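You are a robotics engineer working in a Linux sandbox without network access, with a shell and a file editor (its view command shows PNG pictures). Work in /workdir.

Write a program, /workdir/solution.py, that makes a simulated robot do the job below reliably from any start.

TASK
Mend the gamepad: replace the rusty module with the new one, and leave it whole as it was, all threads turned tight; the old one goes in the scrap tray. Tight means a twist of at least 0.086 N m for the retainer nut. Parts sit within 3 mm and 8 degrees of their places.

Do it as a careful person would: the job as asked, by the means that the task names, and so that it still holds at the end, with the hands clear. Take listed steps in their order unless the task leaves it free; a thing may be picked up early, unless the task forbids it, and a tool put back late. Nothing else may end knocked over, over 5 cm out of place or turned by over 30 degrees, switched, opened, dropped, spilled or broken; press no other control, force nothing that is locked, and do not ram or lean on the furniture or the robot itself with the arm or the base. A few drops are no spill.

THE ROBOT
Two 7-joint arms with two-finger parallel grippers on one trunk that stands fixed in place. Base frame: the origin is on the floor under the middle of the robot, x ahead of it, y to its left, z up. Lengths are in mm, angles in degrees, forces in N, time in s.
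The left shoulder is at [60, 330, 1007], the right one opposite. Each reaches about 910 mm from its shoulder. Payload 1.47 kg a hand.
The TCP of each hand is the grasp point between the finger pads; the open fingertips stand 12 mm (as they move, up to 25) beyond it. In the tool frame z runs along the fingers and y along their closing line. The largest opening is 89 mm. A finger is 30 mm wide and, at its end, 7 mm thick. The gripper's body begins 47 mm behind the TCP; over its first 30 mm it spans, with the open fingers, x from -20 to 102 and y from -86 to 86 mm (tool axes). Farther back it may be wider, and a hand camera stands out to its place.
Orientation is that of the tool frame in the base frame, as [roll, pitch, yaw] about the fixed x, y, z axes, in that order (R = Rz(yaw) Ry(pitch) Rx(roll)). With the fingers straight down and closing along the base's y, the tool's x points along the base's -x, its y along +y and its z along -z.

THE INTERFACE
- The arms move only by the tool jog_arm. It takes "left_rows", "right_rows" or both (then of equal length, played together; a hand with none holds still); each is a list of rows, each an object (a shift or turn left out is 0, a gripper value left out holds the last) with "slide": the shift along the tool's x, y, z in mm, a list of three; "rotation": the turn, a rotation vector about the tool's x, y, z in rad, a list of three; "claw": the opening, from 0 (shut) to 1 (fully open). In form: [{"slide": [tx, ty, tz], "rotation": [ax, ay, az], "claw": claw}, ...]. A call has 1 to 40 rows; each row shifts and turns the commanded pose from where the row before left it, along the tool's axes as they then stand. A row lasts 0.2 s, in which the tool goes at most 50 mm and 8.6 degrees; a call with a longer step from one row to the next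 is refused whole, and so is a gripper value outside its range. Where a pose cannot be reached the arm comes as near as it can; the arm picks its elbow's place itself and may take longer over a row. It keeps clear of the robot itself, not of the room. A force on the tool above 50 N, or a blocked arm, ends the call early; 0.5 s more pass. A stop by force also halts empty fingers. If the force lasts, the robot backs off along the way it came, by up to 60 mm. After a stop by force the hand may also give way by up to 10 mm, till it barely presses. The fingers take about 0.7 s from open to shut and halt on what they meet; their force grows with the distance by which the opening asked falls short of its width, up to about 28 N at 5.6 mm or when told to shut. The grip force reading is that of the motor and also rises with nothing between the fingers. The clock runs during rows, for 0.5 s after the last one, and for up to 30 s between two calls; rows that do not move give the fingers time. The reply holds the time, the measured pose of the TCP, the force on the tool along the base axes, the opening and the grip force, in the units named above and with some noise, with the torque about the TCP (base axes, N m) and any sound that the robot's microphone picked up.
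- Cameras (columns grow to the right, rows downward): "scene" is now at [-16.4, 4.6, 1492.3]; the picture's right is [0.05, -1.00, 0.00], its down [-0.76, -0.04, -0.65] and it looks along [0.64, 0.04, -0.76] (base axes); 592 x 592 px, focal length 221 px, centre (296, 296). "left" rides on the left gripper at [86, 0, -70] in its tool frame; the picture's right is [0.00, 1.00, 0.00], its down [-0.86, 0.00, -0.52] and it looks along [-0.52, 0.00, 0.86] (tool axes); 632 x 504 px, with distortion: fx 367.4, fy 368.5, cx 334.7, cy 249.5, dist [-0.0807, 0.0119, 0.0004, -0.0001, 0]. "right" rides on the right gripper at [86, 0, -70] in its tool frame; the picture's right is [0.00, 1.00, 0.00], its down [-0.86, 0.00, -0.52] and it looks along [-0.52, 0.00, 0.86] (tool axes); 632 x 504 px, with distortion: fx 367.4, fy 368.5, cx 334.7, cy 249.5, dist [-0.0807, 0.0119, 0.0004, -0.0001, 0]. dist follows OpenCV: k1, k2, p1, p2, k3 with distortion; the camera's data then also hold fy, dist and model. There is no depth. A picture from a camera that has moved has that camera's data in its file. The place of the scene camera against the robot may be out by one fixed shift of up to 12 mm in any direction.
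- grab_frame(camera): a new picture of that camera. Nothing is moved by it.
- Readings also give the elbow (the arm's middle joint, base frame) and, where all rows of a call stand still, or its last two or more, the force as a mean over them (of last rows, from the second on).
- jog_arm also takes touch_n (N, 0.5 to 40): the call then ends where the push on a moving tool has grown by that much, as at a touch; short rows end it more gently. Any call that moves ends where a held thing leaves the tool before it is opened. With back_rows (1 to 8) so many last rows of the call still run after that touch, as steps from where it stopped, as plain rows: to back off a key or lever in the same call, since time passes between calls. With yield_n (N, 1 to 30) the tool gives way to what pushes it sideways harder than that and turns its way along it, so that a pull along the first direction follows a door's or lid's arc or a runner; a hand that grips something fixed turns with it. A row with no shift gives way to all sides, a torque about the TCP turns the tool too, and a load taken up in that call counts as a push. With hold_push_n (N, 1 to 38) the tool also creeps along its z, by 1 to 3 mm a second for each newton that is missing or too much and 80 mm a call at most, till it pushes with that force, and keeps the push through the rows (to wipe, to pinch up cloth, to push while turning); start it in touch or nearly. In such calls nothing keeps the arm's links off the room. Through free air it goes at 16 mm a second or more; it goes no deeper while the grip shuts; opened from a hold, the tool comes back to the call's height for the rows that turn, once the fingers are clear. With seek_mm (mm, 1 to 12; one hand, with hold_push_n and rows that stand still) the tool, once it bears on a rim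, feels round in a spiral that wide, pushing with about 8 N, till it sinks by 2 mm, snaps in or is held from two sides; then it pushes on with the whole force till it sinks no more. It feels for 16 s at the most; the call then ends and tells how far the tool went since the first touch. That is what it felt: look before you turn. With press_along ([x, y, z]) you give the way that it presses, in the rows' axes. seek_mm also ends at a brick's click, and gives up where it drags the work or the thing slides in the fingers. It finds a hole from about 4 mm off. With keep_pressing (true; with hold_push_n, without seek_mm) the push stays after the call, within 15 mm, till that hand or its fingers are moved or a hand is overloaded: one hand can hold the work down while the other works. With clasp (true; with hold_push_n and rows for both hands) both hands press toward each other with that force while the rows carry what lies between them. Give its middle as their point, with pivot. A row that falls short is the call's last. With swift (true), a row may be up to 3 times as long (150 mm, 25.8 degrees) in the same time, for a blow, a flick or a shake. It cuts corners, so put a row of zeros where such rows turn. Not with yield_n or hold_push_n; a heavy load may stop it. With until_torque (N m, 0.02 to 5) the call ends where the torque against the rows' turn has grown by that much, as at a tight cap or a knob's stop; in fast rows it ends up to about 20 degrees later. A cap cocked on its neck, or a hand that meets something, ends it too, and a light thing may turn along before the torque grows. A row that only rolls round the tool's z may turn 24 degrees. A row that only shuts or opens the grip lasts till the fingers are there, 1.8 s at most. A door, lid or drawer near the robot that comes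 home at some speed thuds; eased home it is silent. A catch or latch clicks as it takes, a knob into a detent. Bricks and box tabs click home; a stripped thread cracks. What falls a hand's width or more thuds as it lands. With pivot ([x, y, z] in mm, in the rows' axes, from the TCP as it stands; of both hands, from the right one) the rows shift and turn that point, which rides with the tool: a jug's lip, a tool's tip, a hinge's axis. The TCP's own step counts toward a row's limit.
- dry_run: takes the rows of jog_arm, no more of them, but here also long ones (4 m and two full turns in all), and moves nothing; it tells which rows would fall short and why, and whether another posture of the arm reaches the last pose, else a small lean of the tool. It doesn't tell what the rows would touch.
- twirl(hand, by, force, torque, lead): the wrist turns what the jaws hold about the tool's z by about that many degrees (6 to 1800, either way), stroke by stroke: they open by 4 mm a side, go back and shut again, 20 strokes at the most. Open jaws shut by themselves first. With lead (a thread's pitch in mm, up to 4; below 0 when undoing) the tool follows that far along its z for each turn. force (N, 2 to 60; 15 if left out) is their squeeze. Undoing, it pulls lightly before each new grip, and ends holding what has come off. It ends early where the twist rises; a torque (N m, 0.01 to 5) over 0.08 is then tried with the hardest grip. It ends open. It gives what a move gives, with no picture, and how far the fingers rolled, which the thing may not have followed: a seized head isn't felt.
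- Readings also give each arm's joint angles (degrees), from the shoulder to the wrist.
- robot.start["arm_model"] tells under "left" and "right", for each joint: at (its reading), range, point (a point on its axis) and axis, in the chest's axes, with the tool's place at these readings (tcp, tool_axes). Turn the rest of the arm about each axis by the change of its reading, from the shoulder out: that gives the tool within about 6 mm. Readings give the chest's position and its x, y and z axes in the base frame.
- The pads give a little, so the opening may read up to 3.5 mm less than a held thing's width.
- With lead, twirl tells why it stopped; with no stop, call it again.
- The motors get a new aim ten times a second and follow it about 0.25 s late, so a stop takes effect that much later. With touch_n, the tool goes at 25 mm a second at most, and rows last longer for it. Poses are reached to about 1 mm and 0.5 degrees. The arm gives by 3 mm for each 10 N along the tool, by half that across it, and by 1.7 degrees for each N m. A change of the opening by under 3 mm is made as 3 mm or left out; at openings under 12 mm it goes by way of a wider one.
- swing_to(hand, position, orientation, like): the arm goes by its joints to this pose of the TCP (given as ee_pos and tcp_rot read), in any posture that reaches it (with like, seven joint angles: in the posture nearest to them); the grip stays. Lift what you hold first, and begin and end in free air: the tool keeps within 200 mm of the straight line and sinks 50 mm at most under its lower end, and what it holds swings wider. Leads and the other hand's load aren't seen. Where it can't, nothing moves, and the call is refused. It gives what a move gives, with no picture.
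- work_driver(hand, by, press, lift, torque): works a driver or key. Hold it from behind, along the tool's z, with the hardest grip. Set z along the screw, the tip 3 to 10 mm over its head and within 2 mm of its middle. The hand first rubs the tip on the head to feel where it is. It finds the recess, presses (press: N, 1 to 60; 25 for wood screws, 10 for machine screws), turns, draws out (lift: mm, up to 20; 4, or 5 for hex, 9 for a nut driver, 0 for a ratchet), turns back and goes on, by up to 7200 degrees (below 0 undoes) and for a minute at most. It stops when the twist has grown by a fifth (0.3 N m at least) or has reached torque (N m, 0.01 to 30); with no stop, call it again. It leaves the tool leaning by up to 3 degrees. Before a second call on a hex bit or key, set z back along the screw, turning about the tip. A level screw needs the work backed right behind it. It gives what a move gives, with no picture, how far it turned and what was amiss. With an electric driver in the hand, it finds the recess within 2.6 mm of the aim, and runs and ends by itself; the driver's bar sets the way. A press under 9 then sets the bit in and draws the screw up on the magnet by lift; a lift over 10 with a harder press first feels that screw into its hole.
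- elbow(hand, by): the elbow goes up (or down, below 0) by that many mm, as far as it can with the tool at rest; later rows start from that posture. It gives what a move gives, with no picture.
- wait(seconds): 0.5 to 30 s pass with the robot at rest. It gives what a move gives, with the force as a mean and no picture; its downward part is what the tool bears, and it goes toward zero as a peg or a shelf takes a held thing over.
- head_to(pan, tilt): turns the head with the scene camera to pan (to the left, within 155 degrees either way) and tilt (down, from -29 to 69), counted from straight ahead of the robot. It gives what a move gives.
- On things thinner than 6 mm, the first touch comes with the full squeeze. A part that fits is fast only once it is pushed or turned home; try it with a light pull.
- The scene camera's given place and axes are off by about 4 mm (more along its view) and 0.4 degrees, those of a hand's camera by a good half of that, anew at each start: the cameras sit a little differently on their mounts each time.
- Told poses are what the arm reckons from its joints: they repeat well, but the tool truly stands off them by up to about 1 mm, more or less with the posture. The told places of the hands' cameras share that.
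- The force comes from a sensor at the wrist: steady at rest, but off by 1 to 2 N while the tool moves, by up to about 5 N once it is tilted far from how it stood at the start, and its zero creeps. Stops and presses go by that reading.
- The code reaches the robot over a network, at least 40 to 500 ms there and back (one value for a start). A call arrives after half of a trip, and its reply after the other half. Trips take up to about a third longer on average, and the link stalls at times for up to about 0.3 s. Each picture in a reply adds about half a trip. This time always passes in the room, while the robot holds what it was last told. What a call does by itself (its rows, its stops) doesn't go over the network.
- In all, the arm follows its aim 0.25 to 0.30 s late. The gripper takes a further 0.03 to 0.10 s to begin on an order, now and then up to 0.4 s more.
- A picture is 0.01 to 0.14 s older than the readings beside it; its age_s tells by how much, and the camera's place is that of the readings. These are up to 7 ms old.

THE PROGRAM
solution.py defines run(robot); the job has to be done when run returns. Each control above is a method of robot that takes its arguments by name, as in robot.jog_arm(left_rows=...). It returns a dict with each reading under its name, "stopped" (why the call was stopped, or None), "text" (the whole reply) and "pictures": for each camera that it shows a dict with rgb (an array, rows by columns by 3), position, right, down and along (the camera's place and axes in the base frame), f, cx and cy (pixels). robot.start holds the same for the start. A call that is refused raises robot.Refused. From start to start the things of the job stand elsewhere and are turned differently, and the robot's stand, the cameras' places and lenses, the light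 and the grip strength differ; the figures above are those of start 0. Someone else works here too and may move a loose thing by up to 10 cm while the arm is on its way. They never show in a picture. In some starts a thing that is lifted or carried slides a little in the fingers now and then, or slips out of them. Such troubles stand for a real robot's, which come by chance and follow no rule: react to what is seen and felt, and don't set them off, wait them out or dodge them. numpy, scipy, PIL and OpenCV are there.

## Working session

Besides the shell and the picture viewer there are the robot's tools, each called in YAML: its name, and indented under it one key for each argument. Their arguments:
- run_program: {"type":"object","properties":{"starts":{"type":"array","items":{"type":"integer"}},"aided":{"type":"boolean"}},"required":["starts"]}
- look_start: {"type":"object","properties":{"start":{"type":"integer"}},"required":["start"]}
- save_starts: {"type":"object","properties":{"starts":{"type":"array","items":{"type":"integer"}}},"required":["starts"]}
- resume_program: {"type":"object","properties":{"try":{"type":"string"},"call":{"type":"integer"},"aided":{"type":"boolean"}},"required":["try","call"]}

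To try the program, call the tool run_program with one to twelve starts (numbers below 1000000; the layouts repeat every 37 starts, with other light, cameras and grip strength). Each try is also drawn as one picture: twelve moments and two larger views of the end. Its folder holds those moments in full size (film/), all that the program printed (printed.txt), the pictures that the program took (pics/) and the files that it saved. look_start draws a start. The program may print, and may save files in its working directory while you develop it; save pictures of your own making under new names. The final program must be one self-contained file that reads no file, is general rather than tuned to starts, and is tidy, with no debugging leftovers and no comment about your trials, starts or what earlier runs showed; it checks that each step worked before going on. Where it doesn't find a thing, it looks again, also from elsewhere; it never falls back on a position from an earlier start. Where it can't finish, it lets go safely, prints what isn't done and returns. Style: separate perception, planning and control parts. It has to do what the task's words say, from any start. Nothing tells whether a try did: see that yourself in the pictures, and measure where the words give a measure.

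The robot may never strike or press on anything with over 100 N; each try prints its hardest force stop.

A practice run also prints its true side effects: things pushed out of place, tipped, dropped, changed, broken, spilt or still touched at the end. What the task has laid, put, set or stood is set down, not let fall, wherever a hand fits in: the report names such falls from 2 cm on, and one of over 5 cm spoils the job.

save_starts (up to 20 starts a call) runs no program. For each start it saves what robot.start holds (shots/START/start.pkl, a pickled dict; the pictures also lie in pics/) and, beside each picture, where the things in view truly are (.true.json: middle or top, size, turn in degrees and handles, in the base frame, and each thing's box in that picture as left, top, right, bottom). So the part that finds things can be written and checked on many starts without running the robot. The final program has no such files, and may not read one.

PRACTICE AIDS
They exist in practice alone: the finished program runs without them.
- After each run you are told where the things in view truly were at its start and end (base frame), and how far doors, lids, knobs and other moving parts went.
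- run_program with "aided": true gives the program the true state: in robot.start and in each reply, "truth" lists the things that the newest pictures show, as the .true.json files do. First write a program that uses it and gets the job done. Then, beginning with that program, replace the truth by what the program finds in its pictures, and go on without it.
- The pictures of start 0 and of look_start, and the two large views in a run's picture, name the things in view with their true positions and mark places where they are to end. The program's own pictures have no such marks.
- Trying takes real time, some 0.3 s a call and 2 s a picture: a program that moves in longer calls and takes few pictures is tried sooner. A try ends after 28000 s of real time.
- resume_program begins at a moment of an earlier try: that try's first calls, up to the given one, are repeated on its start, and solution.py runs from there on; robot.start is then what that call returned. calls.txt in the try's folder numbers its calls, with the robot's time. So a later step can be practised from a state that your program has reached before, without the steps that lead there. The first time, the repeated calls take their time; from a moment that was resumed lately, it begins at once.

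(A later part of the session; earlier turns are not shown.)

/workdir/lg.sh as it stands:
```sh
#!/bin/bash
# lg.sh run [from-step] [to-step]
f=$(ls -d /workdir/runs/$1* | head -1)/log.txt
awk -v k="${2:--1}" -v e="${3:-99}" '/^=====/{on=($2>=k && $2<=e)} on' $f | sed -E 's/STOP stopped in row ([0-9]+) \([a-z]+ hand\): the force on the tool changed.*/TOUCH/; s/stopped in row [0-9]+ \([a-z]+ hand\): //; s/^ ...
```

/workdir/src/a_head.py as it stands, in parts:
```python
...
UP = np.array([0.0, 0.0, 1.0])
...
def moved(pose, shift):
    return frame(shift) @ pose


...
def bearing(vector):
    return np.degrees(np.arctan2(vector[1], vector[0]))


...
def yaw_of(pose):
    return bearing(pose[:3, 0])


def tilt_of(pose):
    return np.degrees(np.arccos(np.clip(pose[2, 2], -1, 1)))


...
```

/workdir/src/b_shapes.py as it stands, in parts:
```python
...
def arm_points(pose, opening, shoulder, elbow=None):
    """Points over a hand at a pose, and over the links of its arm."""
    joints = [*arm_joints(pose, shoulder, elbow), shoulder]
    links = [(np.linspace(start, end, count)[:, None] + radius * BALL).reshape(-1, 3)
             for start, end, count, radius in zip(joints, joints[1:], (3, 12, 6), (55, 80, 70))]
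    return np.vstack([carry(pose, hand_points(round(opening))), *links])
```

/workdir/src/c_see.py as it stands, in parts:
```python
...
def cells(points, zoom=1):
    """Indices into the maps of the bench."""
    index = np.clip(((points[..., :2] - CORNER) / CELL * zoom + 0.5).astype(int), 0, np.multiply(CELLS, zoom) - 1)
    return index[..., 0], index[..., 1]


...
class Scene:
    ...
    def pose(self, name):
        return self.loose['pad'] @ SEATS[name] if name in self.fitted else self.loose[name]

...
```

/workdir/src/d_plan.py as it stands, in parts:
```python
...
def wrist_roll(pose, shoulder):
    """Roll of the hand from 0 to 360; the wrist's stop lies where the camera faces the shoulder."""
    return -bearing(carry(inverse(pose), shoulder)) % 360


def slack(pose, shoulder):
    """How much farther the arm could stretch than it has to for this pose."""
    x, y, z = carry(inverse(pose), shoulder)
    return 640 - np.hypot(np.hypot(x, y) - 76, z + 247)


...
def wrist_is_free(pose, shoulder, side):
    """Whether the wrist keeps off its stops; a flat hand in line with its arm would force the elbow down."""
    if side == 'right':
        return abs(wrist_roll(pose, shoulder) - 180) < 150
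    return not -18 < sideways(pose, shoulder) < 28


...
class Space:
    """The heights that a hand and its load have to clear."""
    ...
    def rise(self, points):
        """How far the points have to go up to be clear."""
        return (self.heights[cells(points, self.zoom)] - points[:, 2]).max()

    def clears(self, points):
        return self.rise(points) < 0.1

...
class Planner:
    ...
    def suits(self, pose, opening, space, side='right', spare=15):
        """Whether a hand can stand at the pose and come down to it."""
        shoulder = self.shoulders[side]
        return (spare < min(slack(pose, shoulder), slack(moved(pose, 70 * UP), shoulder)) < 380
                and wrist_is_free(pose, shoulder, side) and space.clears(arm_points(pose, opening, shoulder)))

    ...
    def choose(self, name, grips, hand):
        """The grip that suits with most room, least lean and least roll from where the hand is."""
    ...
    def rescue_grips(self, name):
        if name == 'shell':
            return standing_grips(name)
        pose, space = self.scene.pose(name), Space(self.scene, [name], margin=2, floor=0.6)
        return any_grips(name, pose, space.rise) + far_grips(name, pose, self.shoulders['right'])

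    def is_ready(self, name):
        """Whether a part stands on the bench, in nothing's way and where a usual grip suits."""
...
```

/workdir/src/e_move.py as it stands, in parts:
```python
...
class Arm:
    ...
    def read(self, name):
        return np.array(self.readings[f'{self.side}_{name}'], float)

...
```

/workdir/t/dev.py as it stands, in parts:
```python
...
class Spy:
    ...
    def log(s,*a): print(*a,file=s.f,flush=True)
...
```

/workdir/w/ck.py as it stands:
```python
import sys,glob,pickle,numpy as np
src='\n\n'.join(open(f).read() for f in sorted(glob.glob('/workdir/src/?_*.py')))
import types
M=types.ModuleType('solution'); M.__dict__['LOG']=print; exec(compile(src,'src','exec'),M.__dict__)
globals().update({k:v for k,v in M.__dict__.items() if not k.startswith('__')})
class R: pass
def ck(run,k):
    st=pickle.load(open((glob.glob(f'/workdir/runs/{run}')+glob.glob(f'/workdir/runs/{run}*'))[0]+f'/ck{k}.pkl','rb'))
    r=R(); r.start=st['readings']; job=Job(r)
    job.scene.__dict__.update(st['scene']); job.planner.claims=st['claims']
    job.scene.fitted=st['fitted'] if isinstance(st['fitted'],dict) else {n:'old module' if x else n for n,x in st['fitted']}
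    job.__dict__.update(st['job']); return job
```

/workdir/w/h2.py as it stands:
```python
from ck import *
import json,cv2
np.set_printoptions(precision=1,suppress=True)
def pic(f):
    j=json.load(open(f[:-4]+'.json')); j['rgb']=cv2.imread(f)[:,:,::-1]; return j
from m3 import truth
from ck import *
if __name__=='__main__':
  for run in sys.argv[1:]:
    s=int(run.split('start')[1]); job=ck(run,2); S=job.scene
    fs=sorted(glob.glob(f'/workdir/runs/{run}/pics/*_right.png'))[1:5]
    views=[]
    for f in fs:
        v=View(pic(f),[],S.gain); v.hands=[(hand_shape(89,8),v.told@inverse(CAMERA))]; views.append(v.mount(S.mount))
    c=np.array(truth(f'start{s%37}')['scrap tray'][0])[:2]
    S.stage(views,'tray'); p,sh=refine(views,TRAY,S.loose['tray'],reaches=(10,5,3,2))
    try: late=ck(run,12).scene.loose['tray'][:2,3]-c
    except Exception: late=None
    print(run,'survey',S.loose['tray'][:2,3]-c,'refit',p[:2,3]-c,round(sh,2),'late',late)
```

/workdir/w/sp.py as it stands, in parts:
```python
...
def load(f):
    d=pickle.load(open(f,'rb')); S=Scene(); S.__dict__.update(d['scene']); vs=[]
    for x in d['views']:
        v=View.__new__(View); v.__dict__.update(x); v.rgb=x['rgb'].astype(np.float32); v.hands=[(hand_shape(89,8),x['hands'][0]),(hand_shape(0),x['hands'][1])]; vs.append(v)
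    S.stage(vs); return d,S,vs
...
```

```bash
cd /workdir && W=170 ./lg.sh 052_start31 12 12 | grep -v "spot new" | head -90
```

```text
===== 12 fit the new module call 258
259 go>order R [645.9 -285.1 821.8] F [-0.4 0.0 0.2] Mz -0.01 w 28.8  q [13 32 -10 98 6 50 82] el 1228
    see new module [ 644.2 -286.1  740.7] 7.4 share 0.91 [0.  0.1 0. ]
      TRUE new place module [638.0 -205.0 774.0] -104.0 tilt 0
261 lower>order R [643.3 -286.9 771.8] F [-0.4 -0.2 0.5] Mz 0.0 w 28.8  
262 settle>order R [644.9 -285.8 771.9] F [-0.3 0.1 0.4] Mz 0.0 w 28.8  
263 grip>order R [644.9 -285.9 771.8] F [-0.2 -0.1 0.4] Mz 0.0 w 20.0  
      TRUE load new module off(tool) [-0.8  0.2  1. ] tilt 0 yaw -83.0 at [644.0 -285.0 772.0]
264 shift>order R [644.4 -285.7 784.1] F [-0.2 0.1 -0.1] Mz -0.01 w 20.0  
265 go>order R [652.5 -146.0 835.7] F [-0.5 -0.2 0.2] Mz 0.0 w 20.0  q [26 37 -11 88 9 55 116] el 1210
    see pad [ 636.5 -174.1  740.7] -104.2 share 0.91 [ 0.4 -0.9  0. ]
    see new module [ 652.3 -145.7  804.6] -13.2 share 0.63 [-0.4  0.2  0. ]
      TRUE load new module off(tool) [-0.2 -0.2 10.8] tilt 0 yaw -104.0 at [653.0 -147.0 774.0]
267 go>order R [653.2 -147.1 795.9] F [-0.7 -0.3 0.9] Mz 0.0 w 4.8 STOP the held thing left the tool; the comma heard: snap 
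MISHAP the load slipped out of the fingers
269 grip>order R [653.2 -147.1 795.9] F [-0.6 -0.3 0.4] Mz 0.0 w 4.8  
      TRUE moved gamepad body [637.0 -174.0 766.0] -> [637.0 -174.0 836.0] -105.0 tilt 0
270 shift>order R [653.0 -147.5 866.0] F [-0.1 -0.1 -2.4] Mz 0.0 w 4.8  
      TRUE moved gamepad body [637.0 -174.0 836.0] -> [516.0 -151.0 773.0] -104.0 tilt 0
271 go>order R [531.9 -124.4 802.0] F [-0.2 -0.1 -2.1] Mz 0.0 w 4.8  q [35 22 -12 117 6 41 124] el 1258
272 lower>order R [532.6 -124.1 799.9] F [-0.4 -0.3 -1.6] Mz -0.02 w 4.8 TOUCH
    see new module [ 519.9 -133.8  740.7] -14.4 share 0.11 [-12.1  -9.6   0. ]
MISHAP the new module did not come to rest on the bench
      TRUE load new module off(tool) [ -0.2  -0.6 -17.2] tilt 0 yaw -104.0 at [533.0 -124.0 778.0]
275 grip>order R [532.8 -124.0 800.0] F [-0.2 -0.2 -1.9] Mz -0.01 w 4.8  
      TRUE moved gamepad body [517.0 -150.0 770.0] -> [517.0 -151.0 835.0] -105.0 tilt 0
276 shift>order R [533.3 -124.7 864.9] F [-0.2 -0.2 -2.4] Mz -0.01 w 4.8  
      TRUE moved gamepad body [517.0 -151.0 835.0] -> [516.0 -150.0 801.0] -105.0 tilt 0
277 go>order R [532.4 -123.9 830.0] F [-0.3 0.1 -2.3] Mz 0.0 w 4.8  q [35 19 -12 117 6 44 125] el 1267
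      TRUE load new module off(tool) [ -0.3  -0.6 -18.2] tilt 8 yaw -103.0 at [532.0 -124.0 789.0]
      TRUE moved gamepad body [516.0 -150.0 801.0] -> [517.0 -149.0 777.0] -104.0 tilt 8
278 lower>order R [531.8 -124.2 810.0] F [-0.5 -0.4 -0.8] Mz -0.01 w 4.8 TOUCH
    see new module [ 518.4 -129.7  740.7] -11.9 share 0.13 [-12.9  -5.6   0. ]
MISHAP the new module did not come to rest on the bench
      TRUE load new module off(tool) [ -0.3  -0.3 -28.2] tilt 8 yaw -103.0 at [532.0 -124.0 789.0]
281 grip>order R [532.0 -124.3 810.1] F [-0.6 -0.2 -1.3] Mz -0.01 w 4.8  
      TRUE moved gamepad body [517.0 -149.0 777.0] -> [517.0 -149.0 833.0] -104.0 tilt 8
282 shift>order R [531.8 -124.1 865.9] F [-0.2 -0.1 -2.4] Mz -0.02 w 4.8  
      TRUE moved gamepad body [517.0 -149.0 833.0] -> [517.0 -149.0 806.0] -104.0 tilt 8
283 go>order R [532.8 -124.1 839.2] F [-0.4 0.1 -2.4] Mz -0.01 w 4.8  q [35 18 -12 116 5 46 125] el 1269
      TRUE moved gamepad body [517.0 -149.0 806.0] -> [517.0 -149.0 777.0] -104.0 tilt 8
284 lower>order R [532.1 -124.2 810.3] F [-0.4 0.0 -1.2] Mz 0.0 w 4.8 TOUCH
      TRUE moved gamepad body [517.0 -149.0 777.0] -> [521.0 -148.0 777.0] -103.0 tilt 10
      TRUE new place module [524.0 -180.0 781.0] -103.0 tilt 10
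285 grip>order R [532.1 -124.2 810.4] F [-0.3 -0.1 0.1] Mz -0.01 w 28.8  
286 go>order R [532.3 -124.0 860.3] F [-0.1 0.1 -0.1] Mz -0.01 w 28.8  
287 go>order R [636.1 -173.9 879.4] F [-0.6 -0.2 0.4] Mz 0.0 w 88.3  q [-1 30 20 92 -12 60 -102] el 1234
    see pad [ 636.5 -174.1  740.7] -104.2 share 0.0 [0. 0. 0.]
    see pad [ 515.9 -151.2  740.7] -99.3 share 0.23 [-120.6   23.     0. ]
289 go>order R [636.7 -174.5 969.9] F [-0.2 0.2 0.2] Mz -0.01 w 88.3  q [5 25 12 84 -5 71 -52] el 1250
    see pad [ 636.5 -174.1  740.7] -104.2 share 0.0 [0. 0. 0.]
    see pad [ 513.3 -150.1  740.7] -100.3 share 0.34 [-123.2   24.     0. ]
291 go>order R [636.1 -174.2 878.5] F [-0.2 -0.1 -0.1] Mz -0.01 w 88.3  q [12 30 4 92 -2 60 2] el 1236
    see pad [ 636.5 -174.1  740.7] -104.2 share 0.0 [0. 0. 0.]
293 go>order R [636.3 -174.1 878.6] F [-0.1 0.1 0.0] Mz -0.01 w 88.3  q [20 29 -6 93 3 58 53] el 1238
    see pad [ 636.5 -174.1  740.7] -104.2 share 0.0 [0. 0. 0.]
    see pad [ 514.9 -148.1  740.7] -102.1 share 0.36 [-121.6   26.1    0. ]
295 go>order R [637.3 -174.5 969.4] F [-0.4 0.0 0.2] Mz -0.01 w 88.3  q [26 26 -15 83 7 72 106] el 1249
    see pad [ 636.5 -174.1  740.7] -104.2 share 0.0 [0. 0. 0.]
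    see pad [ 517.2 -147.2  740.7] -103.8 share 0.36 [-119.3   26.9    0. ]
297 go>order R [413.1 -198.2 1095.5] F [0.0 -0.1 -0.2] Mz 0.02 w 88.3  q [37 -42 -7 142 -25 55 41] el 1259
    see pad [ 636.5 -174.1  740.7] -104.2 share 0.0 [0. 0. 0.]
    see pad [ 520.4 -148.4  740.7] -103.9 share 0.58 [-116.1   25.8    0. ]
299 go>order R [530.9 -124.1 878.1] F [-0.4 0.0 0.0] Mz -0.01 w 88.3  q [56 17 -35 114 12 53 -119] el 1274
300 raise_elbow>order R [530.8 -124.2 878.4] F [-0.3 0.2 -0.1] Mz -0.01 w 88.3  right hand out of reach approached as far as the arm can: row 1 q [56 17 -35 114 12 53 -11
302 go>order R [531.1 -124.1 969.0] F [-0.4 0.1 0.2] Mz -0.01 w 88.3  q [62 10 -41 107 7 65 -60] el 1288
304 go>order R [531.4 -124.6 878.2] F [-0.5 0.2 0.2] Mz -0.01 w 88.3  q [66 20 -46 114 17 53 -12] el 1270
305 raise_elbow>order R [531.5 -124.4 878.7] F [-0.3 -0.1 0.4] Mz 0.0 w 88.3  right hand out of reach approached as far as the arm can: row 1 q [57 17 -36 114 12 52 -9] e
307 go>order R [531.4 -124.6 877.7] F [-0.6 -0.1 0.2] Mz -0.01 w 88.3  q [62 19 -42 114 16 53 44] el 1272
308 raise_elbow>order R [531.6 -124.4 878.3] F [-0.5 -0.1 0.2] Mz -0.01 w 88.3  right hand out of reach approached as far as the arm can: row 1 q [41 15 -18 114 6 52 50] 
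310 go>order R [531.4 -123.9 969.0] F [-0.4 0.1 0.2] Mz -0.02 w 88.3  q [46 9 -24 106 4 66 107] el 1288
312 go>order R [412.5 -200.3 1095.8] F [-0.5 0.0 0.2] Mz 0.01 w 88.3  q [50 -44 -16 141 -34 59 47] el 1252
313 raise_elbow>order R [412.6 -200.4 1095.5] F [-0.1 -0.5 0.2] Mz 0.03 w 88.3  right hand out of reach approached as far as the arm can: row 1 q [37 -42 -7 142 -25 55 40
315 go>order R [481.8 60.6 1096.5] F [-0.5 0.0 0.7] Mz 0.02 w 88.3  q [40 2 12 102 -29 58 63] el 1297
317 go>order R [683.7 -10.9 1095.2] F [-0.3 0.2 0.4] Mz 0.0 w 88.3  q [27 25 6 74 -22 56 40] el 1250
319 go>order R [682.0 -279.4 1094.3] F [-0.2 -0.1 0.2] Mz 0.02 w 88.3  q [5 6 0 102 -4 42 7] el 1293
321 go>order R [527.7 -127.6 878.3] F [-0.5 0.0 0.5] Mz -0.01 w 88.3  q [8 14 16 115 -5 52 -106] el 1279
323 go>order R [527.9 -128.3 968.9] F [-0.2 -0.2 0.4] Mz -0.01 w 88.3  q [12 8 13 108 -2 64 -53] el 1291
325 go>order R [527.9 -128.5 878.7] F [-0.5 0.1 0.7] Mz -0.01 w 88.3  q [16 14 8 115 -2 52 1] el 1280
327 go>order R [527.8 -128.2 879.0] F [-0.5 -0.1 0.3] Mz 0.0 w 88.3  q [21 13 2 116 -1 51 56] el 1280
329 go>order R [527.2 -127.6 968.7] F [-0.3 0.2 0.3] Mz -0.01 w 88.3  q [25 7 -2 108 0 65 110] el 1291
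331 go>order R [516.5 -180.4 877.3] F [-0.5 -0.2 0.5] Mz 0.0 w 88.3  q [8 8 10 122 -2 49 -109] el 1289
333 go>order R [515.7 -179.6 969.1] F [-0.4 -0.1 0.2] Mz -0.02 w 88.3  q [10 2 8 114 0 63 -55] el 1298
335 go>order R [515.6 -180.0 878.4] F [-0.5 0.1 0.6] Mz -0.01 w 88.3  q [12 8 6 122 -1 50 1] el 1289
337 go>order R [516.5 -179.4 878.5] F [-0.5 -0.2 0.3] Mz -0.01 w 88.3  q [16 8 2 122 0 49 55] el 1289
339 go>order R [515.6 -180.5 969.3] F [-0.6 0.1 0.4] Mz -0.02 w 88.3  q [18 2 0 115 0 63 110] el 1298
    FOUND new module [ 537.4 -122.7  785.5] tilt 10 err [-0.6 -0.7  0.5] true tilt 10
    GRIP new module lean 10 w 20 rest 0 cost -16
341 go>order R [538.9 -122.7 844.9] F [-0.2 0.0 0.7] Mz -0.02 w 30.4  q [24 24 -3 105 7 60 118] el 1254
    see new module [ 534.1 -121.   765.8] -11.8 share 0.73 [-0.3 -0.   0. ]
```

```bash
cd /workdir && W=170 ./lg.sh 052_start1 16 16 | grep -v "spot cross" | head -40; W=170 ./lg.sh 052_start1 0 15 | grep -B6 -A8 "MISHAP" | head -40; for r in runs/05[0-2]*; do ./lg.sh $(basename $r) 7 7 | grep "lift_off\|go>order R" | tail -5 | grep -o "^[0-9]* [a-z_]*\|F \[.*\] Mz" | tr '\n' ' ' | sed 's/F \[[-0-9.]* [-0-9.]* //g; s/\] Mz//g'; echo; done | head -8
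```

```text
===== 16 fit the cross call 462
463 go>order R [701.7 -145.8 817.0] F [0.1 0.2 0.3] Mz -0.01 w 32.0  q [16 48 -1 70 1 61 -8] el 1162
    see cross [ 700.2 -147.1  739.7] -111.4 share 0.75 [-0.6 -0.1  0. ]
465 lower>order R [700.1 -148.0 766.9] F [-0.5 0.6 0.8] Mz -0.01 w 32.0  
466 settle>order R [700.2 -147.1 767.0] F [-0.3 0.4 0.4] Mz -0.01 w 32.0  
467 grip>order R [700.1 -147.1 768.2] F [-0.1 0.4 0.2] Mz -0.01 w 22.1  
      TRUE load cross off(tool) [ 0.4  0.5 -0.9] tilt 0 yaw -111.0 at [701.0 -147.0 757.0]
468 shift>order R [700.3 -146.8 779.6] F [-0.2 0.4 -0.4] Mz 0.0 w 22.1  
469 go>order R [662.5 -65.7 835.0] F [-0.4 0.3 0.2] Mz 0.0 w 0.0 STOP the held thing left the tool; the comma q [22 45 2 74 -2 61 -8] el 1178
MISHAP the load slipped out of the fingers
471 grip>order R [662.4 -65.4 835.0] F [-0.2 0.3 0.1] Mz 0.0 w 0.0  
472 grip>order R [662.4 -65.4 835.0] F [-0.5 0.4 0.0] Mz -0.01 w 9.9  
473 shift>order R [662.6 -65.8 864.0] F [-0.3 0.6 0.4] Mz -0.01 w 9.9  
474 go>order R [588.2 -19.6 878.2] F [-0.4 0.4 -0.2] Mz -0.01 w 88.8  q [12 34 24 87 -15 62 -101] el 1222
475 raise_elbow>order R [588.8 -20.1 878.9] F [-0.6 0.4 0.5] Mz -0.01 w 88.8  right hand out of reach approached as far as the arm can: row 1 q [28 32 4 87 -2 61 -109] el
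    see pad [588.1 -20.7 739.7] -90.7 share 0.8 [-0.5 -0.8  0. ]
477 go>order R [661.9 -65.9 876.7] F [-0.4 0.6 -0.1] Mz -0.01 w 88.8  q [23 42 2 71 -1 67 -109] el 1188
479 go>order R [636.2 -77.0 966.0] F [-0.3 0.1 0.1] Mz -0.01 w 88.8  q [31 25 -9 86 5 61 -58] el 1249
481 go>order R [662.5 -65.4 877.3] F [-0.1 0.1 0.4] Mz 0.0 w 88.8  q [34 44 -16 70 12 68 -6] el 1184
483 go>order R [662.7 -66.2 878.3] F [0.0 0.7 0.0] Mz -0.01 w 88.8  q [40 45 -26 70 20 69 45] el 1180
484 raise_elbow>order R [662.7 -66.1 878.6] F [-0.4 0.5 0.1] Mz -0.01 w 88.8  right hand out of reach approached as far as the arm can: row 1 q [35 44 -18 70 14 68 48] el
486 go>order R [635.7 -77.7 965.3] F [-0.4 0.6 0.3] Mz -0.02 w 88.8  q [47 28 -30 86 16 62 101] el 1245
487 raise_elbow>order R [636.1 -78.1 965.1] F [-0.2 -0.1 0.2] Mz -0.01 w 88.8  right hand out of reach approached as far as the arm can: row 1 q [30 25 -8 86 4 61 108] el
    FOUND cross [ 649.6 -131.3  744.7] tilt 180
MISHAP no grip suits the cross
490 grip>order R [635.9 -77.6 965.2] F [-0.4 0.5 -0.1] Mz -0.02 w 88.8  
491 shift>order R [635.9 -77.7 965.2] F [-0.5 0.5 0.3] Mz -0.01 w 88.8  
492 go>order R [587.9 -19.8 877.8] F [-0.2 0.4 0.3] Mz -0.01 w 88.8  q [8 36 30 87 -19 63 -98] el 1218
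493 raise_elbow>order R [587.7 -19.7 878.1] F [-0.2 0.3 0.2] Mz -0.01 w 88.8  right hand out of reach approached as far as the arm can: row 1 q [15 34 20 87 -12 62 -102] 
    see pad [588.1 -20.5 739.7] -90.7 share 0.78 [-0.2 -0.2  0. ]
495 go>order R [650.7 -131.9 877.8] F [-0.4 0.4 0.0] Mz -0.01 w 88.8  q [7 35 16 84 -10 62 -104] el 1217
497 go>order R [648.7 -131.1 967.1] F [-0.3 0.2 0.2] Mz 0.0 w 88.8  q [14 31 7 76 -4 74 -53] el 1233
499 go>order R [649.9 -131.0 877.6] F [-0.5 0.4 0.4] Mz -0.01 w 88.8  q [20 34 -2 84 1 62 -1] el 1219
501 go>order R [649.4 -131.8 878.1] F [-0.1 0.0 0.4] Mz -0.01 w 88.8  q [27 35 -11 84 7 62 51] el 1219
503 go>order R [649.6 -130.4 966.9] F [-0.4 0.2 0.7] Mz -0.01 w 88.8  q [33 32 -20 74 11 75 104] el 1228
    FOUND cross [ 649.7 -131.4  744.7] tilt 180
MISHAP no grip suits the cross
506 grip>order R [649.7 -130.4 966.9] F [-0.6 0.3 0.9] Mz -0.01 w 88.8  
507 shift>order R [649.7 -130.4 966.9] F [-0.7 0.6 1.0] Mz -0.01 w 88.8  
508 go>order R [589.0 -20.5 877.0] F [-0.2 0.3 0.2] Mz -0.01 w 88.8  q [16 34 19 88 -13 61 -103] el 1224
    see pad [588.6 -19.9 739.7] -88.5 share 0.84 [-0.2  0.4  0. ]
===== 11 scrap the rusty module call 215
216 go>order R [606.9 -19.7 822.2] F [0.1 0.3 0.0] Mz -0.01 w 71.9  q [44 41 -18 85 14 56 110] el 1196
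    see pad [588.8 -19.9 739.7] -88.4 share 0.89 [ 0.1 -0.   0. ]
218 lower>order R [606.7 -19.5 773.3] F [-0.2 0.1 0.1] Mz -0.01 w 71.9  
219 grip>order R [607.5 -18.4 776.7] F [-2.8 -0.1 5.9] Mz -0.05 w 51.2  
MISHAP the fingers missed the pad
221 grip>order R [607.2 -18.7 776.6] F [-0.3 0.4 0.1] Mz -0.01 w 60.7  
222 shift>order R [607.8 -20.0 861.5] F [-0.3 0.3 0.0] Mz -0.01 w 60.7  
223 go>order R [588.8 -20.3 878.0] F [-0.6 0.6 0.2] Mz -0.01 w 88.8  q [12 34 23 87 -15 61 -101] el 1222
224 raise_elbow>order R [588.8 -20.2 878.0] F [-0.5 0.3 0.0] Mz -0.01 w 88.8  right hand out of reach approached as far as the arm can: row 1 q [12 34 23 87 -15 61 -101] 
    see pad [588.9 -19.7 739.7] -88.5 share 0.83 [0.1 0.2 0. ]
226 go>order R [606.4 -18.7 823.4] F [-0.4 0.2 0.2] Mz -0.01 w 71.6  q [20 40 13 85 -10 56 -56] el 1198
    see pad [589.2 -19.5 739.7] -88.6 share 0.82 [0.3 0.2 0. ]
228 lower>order R [607.2 -19.5 772.0] F [-0.1 0.2 0.0] Mz -0.02 w 71.6  

133 go 1.1 143 go 1.0 155 lift_off 0.3 156 go 0.2 159 go 0.6 
157 go -0.7 166 go -0.9 176 lift_off -1.3 177 go -1.1 180 go -0.7 
188 go 0.7 198 go 0.9 209 lift_off 0.6 210 go -1.2 214 go -0.7 
124 go -0.1 133 go 0.1 142 lift_off -0.8 143 go -0.5 146 go 0.0 
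135 go 0.2 145 go 0.5 155 lift_off -0.2 156 go 0.1 159 go 0.3 
159 go 0.0 171 go -0.1 181 lift_off -0.4 182 go 0.4 185 go 0.0 
151 go 0.6 161 go 0.2 172 lift_off -0.5 173 go 0.1 176 go 0.3 
```

```bash
cd /workdir && W=170 ./lg.sh 052_start1 11 11 | sed -n 14,28p; ls runs/052_start1/pics | tail -24 | grep png | tr '\n' ' '; cd w; cat > h6.py <<'EOF'
from h2 import *
job=ck('052_start1',16); S=job.scene; P=job.planner
st=pickle.load(open(sorted(glob.glob('/workdir/runs/052_start1/spot5*.pkl'))[-1],'rb')); S.__dict__.update(st['scene'])
print({k:(v[:3,3].round(),round(tilt_of(v)),round(yaw_of(v))) for k,v in S.loose.items()},st['truth'])
G=P.rescue_grips('cross'); pose=S.pose('cross'); sh=P.shoulders['right']; sp=Space(S,['cross'],margin=2)
for g in G:
    p=pose@g.pose; print(round(180-tilt_of(p)),round(bearing(-p[:3,2])),'rest',round(tilt_of(g.rest)),'cost',round(g.cost),'slack',round(slack(p,sh)),'roll',round(wrist_roll(p,sh)),'rise',round(sp.rise(arm_points(p,g.opening,sh)),1))
cv2.imwrite('/workdir/w/o.png',np.hstack([np.clip(v['rgb'],0,255).astype(np.uint8)[:,:,::-1] for v in (st['views'][0],st['views'][2])]))
EOF
python3 h6.py
```

```text
228 lower>order R [607.2 -19.5 772.0] F [-0.1 0.2 0.0] Mz -0.02 w 71.6  
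229 grip>order R [607.3 -19.7 772.3] F [-1.3 -1.3 1.5] Mz 0.05 w 58.1  
      TRUE load pad off(tool) [-0.2 -2.1  0.9] tilt 0 yaw -88.0 at [589.0 -19.0 778.0]
230 shift>order R [607.3 -18.9 784.0] F [-0.6 0.0 -2.0] Mz -0.02 w 58.1  
231 go>order R [606.2 -22.0 802.1] F [-0.3 0.0 -2.1] Mz -0.02 w 58.1  q [21 41 11 86 -9 53 -54] el 1193
232 lower>order R [605.8 -19.6 772.3] F [-0.5 0.0 -2.2] Mz -0.02 w 58.1 TOUCH
      TRUE new place module [596.0 -49.0 774.0] -91.0 tilt 0
      TRUE new place thumb cap [660.0 -164.0 748.0] -91.0 tilt 0
233 grip>order R [606.0 -19.5 772.5] F [-0.4 0.0 0.3] Mz -0.02 w 71.6  
234 go>order R [605.9 -20.0 822.8] F [-0.2 0.4 0.0] Mz -0.02 w 71.6  
235 go>order R [502.1 -620.8 978.9] F [0.1 0.0 -0.1] Mz -0.01 w 71.6  q [-17 12 -18 101 4 68 -36] el 1284
236 swing>order L [589.9 190.9 1165.5] F [-2.6 0.8 -1.4] Mz 0.36 w 0.0  q [-7 5 -5 109 83 87 156] el 1295
237 go>order L [432.8 -0.3 852.3] F [-1.6 0.1 -0.4] Mz 0.2 w 0.0  q [15 9 16 139 100 38 130] el 1289
238 go>order L [550.7 62.3 792.4] F [-0.2 0.5 -0.2] Mz -0.03 w 0.0  q [14 24 11 127 152 26 101] el 1254
239 go>order R [598.3 12.0 834.3] F [-0.5 0.2 0.2] Mz -0.03 w 28.4  q [33 40 -1 82 0 58 123] el 1196
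583_right.png 585_right.png 586_right.png 590_right.png 592_right.png 594_right.png 596_right.png 598_right.png 600_right.png 601_right.png 603_right.png 604_scene.png {'pad': (array([588., -21., 740.]), 0, -91), 'tray': (array([567., 149., 740.]), 0, 117), 'left cap': (array([ 627., -132.,  740.]), 0, -45), 'right cap': (array([ 660., -164.,  740.]), 0, -74), 'cross': (array([ 650., -132.,  750.]), 180, 14), 'old module': (array([565., 147., 744.]), 0, 29)} []
55 -161 rest 180 cost 400 slack 243 roll 180 rise 34.7
55 -161 rest 180 cost 440 slack 246 roll 180 rise 34.7
55 -161 rest 180 cost 480 slack 250 roll 180 rise 34.7
62 -161 rest 180 cost 400 slack 238 roll 180 rise 35.7
62 -161 rest 180 cost 440 slack 242 roll 180 rise 35.7
62 -161 rest 180 cost 480 slack 245 roll 180 rise 35.7
```

View /workdir/w/o.png

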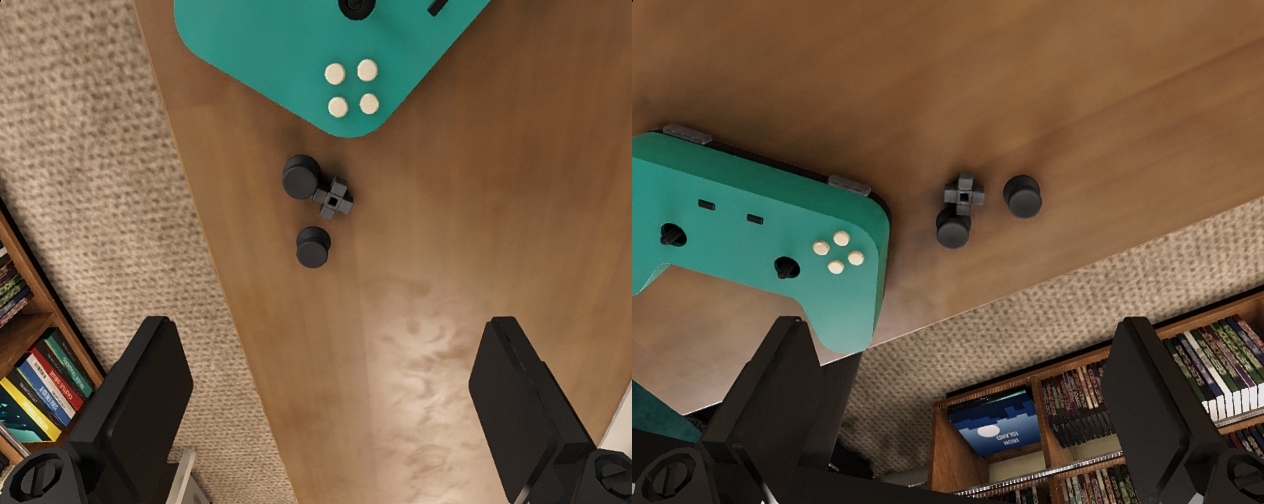

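```bash
cd /workdir && W=170 ./lg.sh 052_start0 3 3 | grep -v "spot new\|raise_elbow" | head -24; cd w; cat > h6.py <<'EOF'
from h2 import *
run,k,name=sys.argv[1],int(sys.argv[2]),sys.argv[3]
job=ck(run,k); S=job.scene; P=job.planner
st=pickle.load(open(sorted(glob.glob(f'/workdir/runs/{run}/spot*.pkl'),key=lambda f:int(f.split('spot')[1][:-4]))[-1],'rb')); S.__dict__.update(st['scene'])
print({k:(v[:3,3].round(),round(tilt_of(v)),round(yaw_of(v))) for k,v in S.loose.items()})
G=P.rescue_grips(name); pose=S.pose(name); sh=P.shoulders['right']; sp=Space(S,[name],margin=2)
for g in G:
    p=pose@g.pose; pts=arm_points(p,g.opening,sh); r=sp.heights[cells(pts)]-pts[:,2]
    print(round(180-tilt_of(p)),round(bearing(-p[:3,2])),'rest',round(tilt_of(g.rest)),'cost',round(g.cost),'slack',round(slack(p,sh)),round(slack(moved(p,70*UP),sh)),'roll',round(wrist_roll(p,sh)),'rise',round(r.max(),1),pts[r.argmax()])
cv2.imwrite('/workdir/w/o.png',np.hstack([np.clip(v['rgb'],0,255).astype(np.uint8)[:,:,::-1] for v in (st['views'][0],st['views'][2])]))
EOF
python3 h6.py 052_start0 3 'new module'
```

```text
===== 3 stand the new module up call 34
35 go>order R [751.7 -101.7 872.0] F [0.2 0.3 0.4] Mz 0.0 w 88.8  q [12 46 10 71 -10 48 -105] el 1172
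37 go>order R [728.9 -109.7 959.9] F [-0.1 0.0 0.0] Mz 0.0 w 88.8  q [17 36 2 73 -1 55 -55] el 1214
39 go>order R [752.6 -101.6 873.0] F [0.0 -0.3 0.3] Mz 0.02 w 88.8  q [23 46 -8 70 7 48 -4] el 1172
41 go>order R [753.0 -102.1 873.2] F [-0.2 0.1 -0.1] Mz 0.0 w 88.8  q [31 48 -19 70 18 49 46] el 1168
43 go>order R [728.7 -108.6 959.5] F [-0.2 -0.1 0.1] Mz 0.0 w 88.8  q [39 39 -31 73 23 57 98] el 1205
    FOUND new module [783.2 -91.4 749.8] tilt 90 err [ 0.2  0.6 -0.2] true tilt 90
    GRIP new module lean 35 w 20 rest 90 cost 149
      TRUE new place module [836.0 -89.0 750.0] -171.0 tilt 90
46 go>order R [784.3 -90.9 821.0] F [0.1 0.2 0.8] Mz -0.02 w 30.0  q [23 50 -6 83 -8 13 19] el 1157
    see new module [802.9 -88.2 749.8] -170.9 share 0.0 [0. 0. 0.]
48 go>order R [751.7 -101.8 872.8] F [0.5 0.1 0.1] Mz 0.01 w 88.4  q [0 49 28 70 -27 51 -97] el 1162
51 go>order R [728.1 -109.8 959.3] F [0.2 0.3 0.2] Mz -0.01 w 88.4  q [11 36 11 74 -8 55 -51] el 1214
53 go>order R [752.4 -101.4 873.9] F [0.2 0.2 0.3] Mz 0.0 w 88.4  q [18 46 0 70 0 48 1] el 1173
55 go>order R [751.6 -102.0 872.8] F [0.0 0.1 0.3] Mz 0.0 w 88.4  q [25 46 -10 71 9 48 50] el 1173
57 go>order R [727.8 -109.4 959.8] F [0.1 -0.2 -0.2] Mz 0.0 w 88.4  q [33 37 -21 73 15 56 102] el 1211
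    FOUND new module [836.1 -88.6 749.8] tilt 90 err [ 0.1  0.4 -0.2] true tilt 90
MISHAP no grip suits the new module
60 grip>order R [727.9 -109.6 959.7] F [0.2 0.3 0.1] Mz 0.0 w 88.4  
61 shift>order R [727.8 -109.6 959.7] F [0.1 0.1 -0.1] Mz 0.0 w 88.4  
62 go>order R [621.9 -74.3 877.9] F [0.2 0.2 0.0] Mz -0.01 w 88.4  q [10 35 18 86 -12 62 -103] el 1220
    see pad [621.  -75.6 739.8] -94.4 share 0.88 [-0.3 -0.6  0. ]
64 go>order R [788.9 -103.2 866.8] F [0.3 0.0 0.1] Mz 0.01 w 88.4  q [8 50 14 70 -16 38 -102] el 1156
66 go>order R [754.5 -113.9 949.7] F [0.1 0.2 0.2] Mz 0.0 w 88.4  q [13 36 5 78 -4 42 -53] el 1214
{'pad': (array([621., -76., 740.]), 0, -94), 'tray': (array([502., 104., 740.]), 0, 49), 'new module': (array([856., -85., 750.]), 90, -171)}
55 -163 rest 90 cost 400 slack 59 74 roll 180 rise -8.1 [ 845.5 -118.4  743.9]
55 -163 rest 90 cost 440 slack 63 78 roll 180 rise -8.1 [ 841.7 -119.6  743.9]
55 -163 rest 90 cost 480 slack 67 82 roll 180 rise -8.1 [ 837.8 -120.8  743.9]
62 -163 rest 90 cost 400 slack 60 79 roll 180 rise -7.6 [ 845.2 -118.5  743.4]
62 -163 rest 90 cost 440 slack 64 83 roll 180 rise -7.6 [ 841.4 -119.7  743.4]
62 -163 rest 90 cost 480 slack 67 87 roll 180 rise -7.6 [ 837.6 -120.8  743.4]
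```

View /workdir/w/o.png

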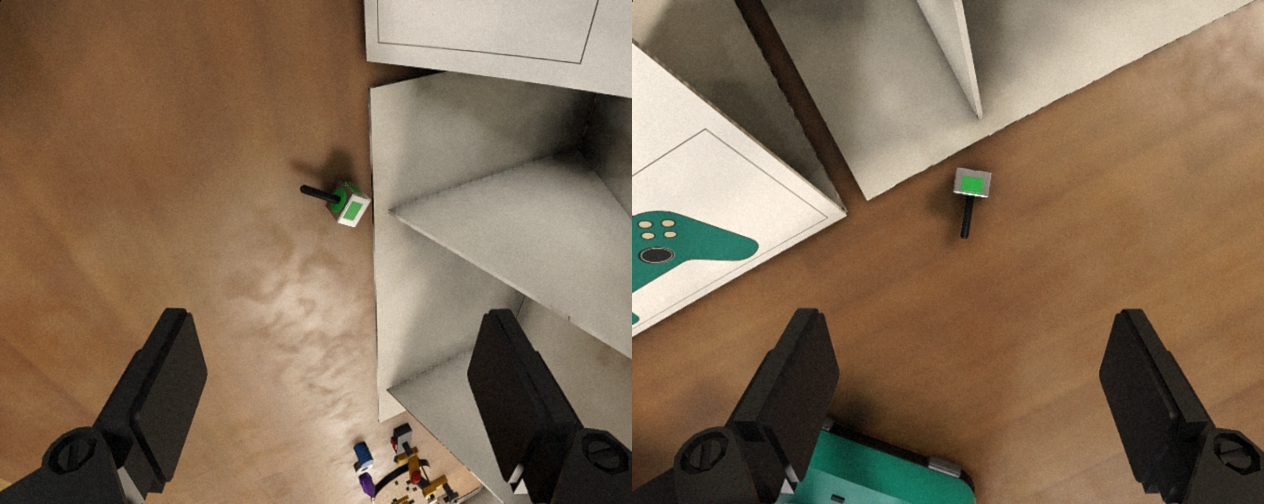

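```bash
cd /workdir && cat >> w/h6.py <<'EOF'
try: g=P.choose(name,G,job.worker.pose); print('chosen',g.cost)
except Trouble as e: print(e)
print(P.is_ready(name))
EOF
cd w; python3 h6.py 052_start0 3 'new module' | tail -2; cd ..; W=200 ./lg.sh 052_start0 3 3 | grep -v "spot new\|raise_elbow" | grep -A8 "FOUND" | sed -n 18,60p | cut -c1-140; tail -30 runs/052_start0/log.txt | grep -A25 Traceback | head -5
```

```text
no grip suits the new module
False
66 go>order R [754.5 -113.9 949.7] F [0.1 0.2 0.2] Mz 0.0 w 88.4  q [13 36 5 78 -4 42 -53] el 1214
68 go>order R [790.1 -102.7 867.4] F [0.0 0.3 0.2] Mz -0.01 w 88.4  q [21 50 -5 69 6 38 -3] el 1157
--
    FOUND new module [836.4 -88.3 749.8] tilt 90 err [ 0.4  0.7 -0.2] true tilt 90
MISHAP no grip suits the new module
76 grip>order R [754.6 -113.9 950.1] F [0.1 0.2 0.2] Mz -0.01 w 88.4  
77 shift>order R [754.6 -113.9 950.1] F [0.0 0.0 0.2] Mz 0.0 w 88.4  
78 go>order R [621.5 -74.5 877.4] F [0.0 0.3 0.0] Mz 0.0 w 88.4  q [8 35 22 86 -14 62 -102] el 1219
    see pad [620.8 -75.8 739.8] -94.4 share 0.87 [-0.5 -1.   0. ]
81 go>order R [789.7 -103.6 867.2] F [0.4 0.3 0.1] Mz 0.0 w 88.4  q [6 51 17 69 -19 39 -100] el 1153
83 go>order R [754.4 -113.5 950.4] F [0.2 0.1 0.2] Mz 0.0 w 88.4  q [11 36 8 78 -7 42 -51] el 1214
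85 go>order R [790.2 -102.7 866.8] F [0.1 0.2 0.3] Mz 0.0 w 88.4  q [19 50 -2 69 3 38 -1] el 1156
--
    FOUND new module [836.5 -88.4 749.8] tilt 90 err [ 0.5  0.6 -0.2] true tilt 90
MISHAP no grip suits the new module
93 grip>order R [755.3 -113.5 949.5] F [0.0 0.2 0.1] Mz -0.01 w 88.4  
94 shift>order R [755.3 -113.5 949.5] F [-0.1 0.2 0.0] Mz -0.01 w 88.4  
95 go>order R [620.6 -74.4 878.0] F [-0.2 0.1 0.1] Mz 0.0 w 88.4  q [4 36 27 86 -17 62 -100] el 1217
    see pad [620.8 -75.8 739.8] -94.4 share 0.87 [-0.4 -0.8  0. ]
98 go>order R [790.1 -103.7 866.9] F [0.2 0.3 0.2] Mz 0.0 w 88.4  q [11 50 10 68 -11 39 -104] el 1155
100 go>order R [754.3 -113.1 949.8] F [-0.1 0.0 0.2] Mz 0.0 w 88.4  q [17 35 1 79 0 41 -55] el 1216
102 go>order R [790.3 -103.8 866.8] F [0.0 0.1 0.2] Mz 0.0 w 88.4  q [23 50 -9 68 10 38 -5] el 1155
--
    FOUND new module [836.4 -88.3 749.8] tilt 90 err [ 0.4  0.7 -0.2] true tilt 90
MISHAP no grip suits the new module
110 grip>order R [754.6 -114.5 948.6] F [0.0 0.3 0.0] Mz -0.02 w 88.4  
111 shift>order R [754.6 -114.5 948.6] F [-0.1 0.5 0.0] Mz -0.02 w 88.4  
112 go>order R [621.2 -74.9 878.6] F [0.0 0.5 -0.1] Mz 0.0 w 88.4  q [11 34 18 86 -11 61 -103] el 1221
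    see pad [620.8 -75.8 739.8] -94.3 share 0.89 [-0.5 -0.7  0. ]
114 go>order R [789.9 -103.5 866.1] F [0.0 0.5 0.3] Mz -0.02 w 88.4  q [8 50 14 68 -15 39 -102] el 1154
116 go>order R [753.9 -113.6 950.1] F [0.3 0.1 0.4] Mz 0.0 w 88.4  q [14 36 5 79 -4 41 -52] el 1215
118 go>order R [789.9 -102.2 867.1] F [-0.1 -0.3 0.1] Mz 0.02 w 88.4  q [21 50 -5 69 6 38 -3] el 1156
--
    FOUND new module [836.5 -88.2 749.8] tilt 90 err [ 0.5  0.8 -0.2] true tilt 90
MISHAP no grip suits the new module
126 grip>order R [754.6 -113.4 949.9] F [0.2 0.2 0.3] Mz 0.0 w 88.4  
127 shift>order R [754.6 -113.4 949.9] F [0.3 0.4 0.4] Mz -0.01 w 88.4  
128 go>order R [621.1 -74.7 877.5] F [-0.6 0.6 0.5] Mz 0.0 w 88.4  q [8 35 22 86 -14 62 -102] el 1219
    see pad [620.8 -75.6 739.8] -94.3 share 0.88 [-0.5 -0.8  0. ]
131 go>order R [790.3 -103.2 868.2] F [0.3 0.1 0.4] Mz 0.01 w 88.4  q [6 51 17 69 -18 38 -101] el 1154
133 go>order R [754.4 -113.1 949.2] F [-0.1 0.1 0.2] Mz 0.0 w 88.4  q [12 36 8 78 -7 42 -51] el 1213
135 go>order R [790.3 -102.2 868.0] F [0.3 0.1 0.3] Mz 0.01 w 88.4  q [19 50 -3 69 3 38 -1] el 1157
--
Traceback (most recent call last):
  File "solution.py", line 2170, in dev_run
    try: getattr(job,'persist',lambda s:s())(step)
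         ~~~~~~~~~~~~~~~~~~~~~~~~~~~~~~~~~~~^^^^^^
  File "solution.py", line 2044, in persist
```

```bash
cd /workdir/w && cat >> h6.py <<'EOF'
g=G[0]; p=pose@g.pose; print(P.suits(p,g.opening,sp,spare=-6), wrist_is_free(p,sh,'right'), sp.clears(arm_points(p,g.opening,sh)), sh, P.shoulders, P.scene is S)
EOF
python3 h6.py 052_start0 3 'new module' | tail -1; grep -n "def suits" -A6 ../src/d_plan.py; grep -n "def choose" -A16 ../src/d_plan.py
```

```text
False True False [  59.9 -330.  1007. ] {'right': array([  59.9, -330. , 1007. ]), 'left': array([  59.9,  330. , 1007. ])} True
165:    def suits(self, pose, opening, space, side='right', spare=15):
166-        """Whether a hand can stand at the pose and come down to it."""
167-        shoulder = self.shoulders[side]
168-        return (spare < min(slack(pose, shoulder), slack(moved(pose, 70 * UP), shoulder)) < 380
169-                and wrist_is_free(pose, shoulder, side) and space.clears(arm_points(pose, opening, shoulder)))
170-
171-    def spaces(self, *but):
301:    def choose(self, name, grips, hand):
302-        """The grip that suits with most room, least lean and least roll from where the hand is."""
303-        pose, shoulder = self.scene.pose(name), self.shoulders['right']
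304-
305-        def cost(option):
306-            grip, space = option
307-            roll = abs(wrist_roll(pose @ grip.pose, shoulder) - wrist_roll(hand, shoulder))
308-            return grip.cost - tilt_of(pose @ grip.pose) + 0.1 * roll - 8 * space.margin
309-
310-        spaces = [*self.spaces(name), Space(self.scene, [name], margin=2)]
311-        for grip, space in sorted(product(grips, spaces), key=cost):
312-            if self.suits(pose @ grip.pose, grip.opening, space, spare=-6 if space is spaces[-1] else 3 + space.margin):
313-                return grip
314-        raise Trouble(f'no grip suits the {name}')
315-
316-    def rescue_grips(self, name):
317-        if name == 'shell':
```

```bash
cd /workdir && cat > w/q6.py <<'EOF'
import re,glob,sys,collections,numpy as np
S=collections.defaultdict(list)
for r in sorted(glob.glob('/workdir/runs/*')):
    if int(r.split('/')[-1][:3])<47: continue
    try: L=open(r+'/log.txt').read().split('\n')
    except: continue
    tare=0
    for l in L:
        m=re.match(r'===== (\d+)',l)
        if m: step=int(m[1])
        m=re.match(r'\d+ (\S+) R .*\] F \[(.*?)\]',l)
        if not m: continue
        f=float(m[2].split(',')[2])
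        if m[1].endswith('go>order'): tare=f
        if m[1].endswith('lift_off>order'): S[step].append(round(f-tare,1))
for k,v in sorted(S.items()): print(k,len(v),sorted(v)[:6],np.median(v),max(v))
EOF
python3 w/q6.py; W=170 ./lg.sh 052_start6 | grep -B6 -A3 "MISHAP" | cut -c1-120;  W=170 ./lg.sh 052_start26 | grep -E "MISHAP|FOUND|GRIP|=====" | grep -B1 -A3 MISHAP
```

```text
2 6 [-0.5, -0.1, 0.0, 0.1, 0.1, 0.8] 0.05 0.8
3 46 [-0.7, -0.6, -0.6, -0.5, -0.5, -0.4] -0.2 0.2
4 36 [-0.5, -0.5, -0.4, -0.4, -0.4, -0.3] -0.1 0.4
5 32 [-0.9, -0.6, -0.6, -0.5, -0.5, -0.4] -0.2 0.2
6 34 [-0.6, -0.6, -0.5, -0.5, -0.3, -0.3] -0.1 0.6
7 32 [-1.0, -0.9, -0.9, -0.8, -0.8, -0.8] -0.6 -0.2
8 33 [-0.8, -0.5, -0.5, -0.5, -0.5, -0.4] -0.2 0.5
9 34 [-0.8, -0.5, -0.5, -0.4, -0.4, -0.4] -0.2 0.3
11 25 [-0.6, -0.6, -0.5, -0.4, -0.4, -0.4] -0.2 0.2
12 3 [-2.8, -2.7, -2.4] -2.7 -2.4
16 1 [-0.7] -0.7 -0.7
17 1 [0.0] 0.0 0.0
323 grip>order R [655.4 -93.4 804.2] F [0.5 -0.9 0.2] Mz 0.0 w 24.5  
324 go>order R [655.1 -93.3 854.7] F [0.6 -1.2 0.1] Mz 0.01 w 24.5  
325 go>order R [655.1 -92.8 847.6] F [0.8 -1.0 0.2] Mz 0.01 w 24.5  q [1 44 29 79 -22 63 -123] el 1186
326 raise_elbow>order R [655.0 -92.8 848.5] F [0.8 -0.8 -0.6] Mz 0.0 w 24.5  right hand out of reach approached as far a
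    see pad [646.7 -92.7 739.2] -93.8 share 0.68 [ 0.5 -0.1  0. ]
328 lower>order R [655.4 -93.5 805.5] F [0.6 -1.3 0.2] Mz 0.0 w 24.5 TOUCH
MISHAP the hand met something on its way to the nut
330 grip>order R [655.3 -93.9 805.6] F [0.4 -0.9 0.0] Mz 0.0 w 34.3  heard: pop 
331 shift>order R [656.0 -93.6 864.9] F [1.1 -1.3 -0.4] Mz 0.01 w 34.3  heard: snap 
332 go>order R [646.0 -93.2 877.1] F [0.7 -1.2 0.0] Mz 0.0 w 88.7  q [10 37 16 81 -11 63 -104] el 1210
===== 8 unscrew the nut call 155
MISHAP the load slipped out of the fingers
    FOUND nut [432.7  52.2 744.2] tilt 0 err [ 0.7  0.2 -0.8] true tilt 180
===== 9 lift off the bar call 202
===== 10 find the rusty module call 211
--
===== 19 put the pad back call 513
MISHAP the load slipped out of the fingers
===== 20 end call 538
```

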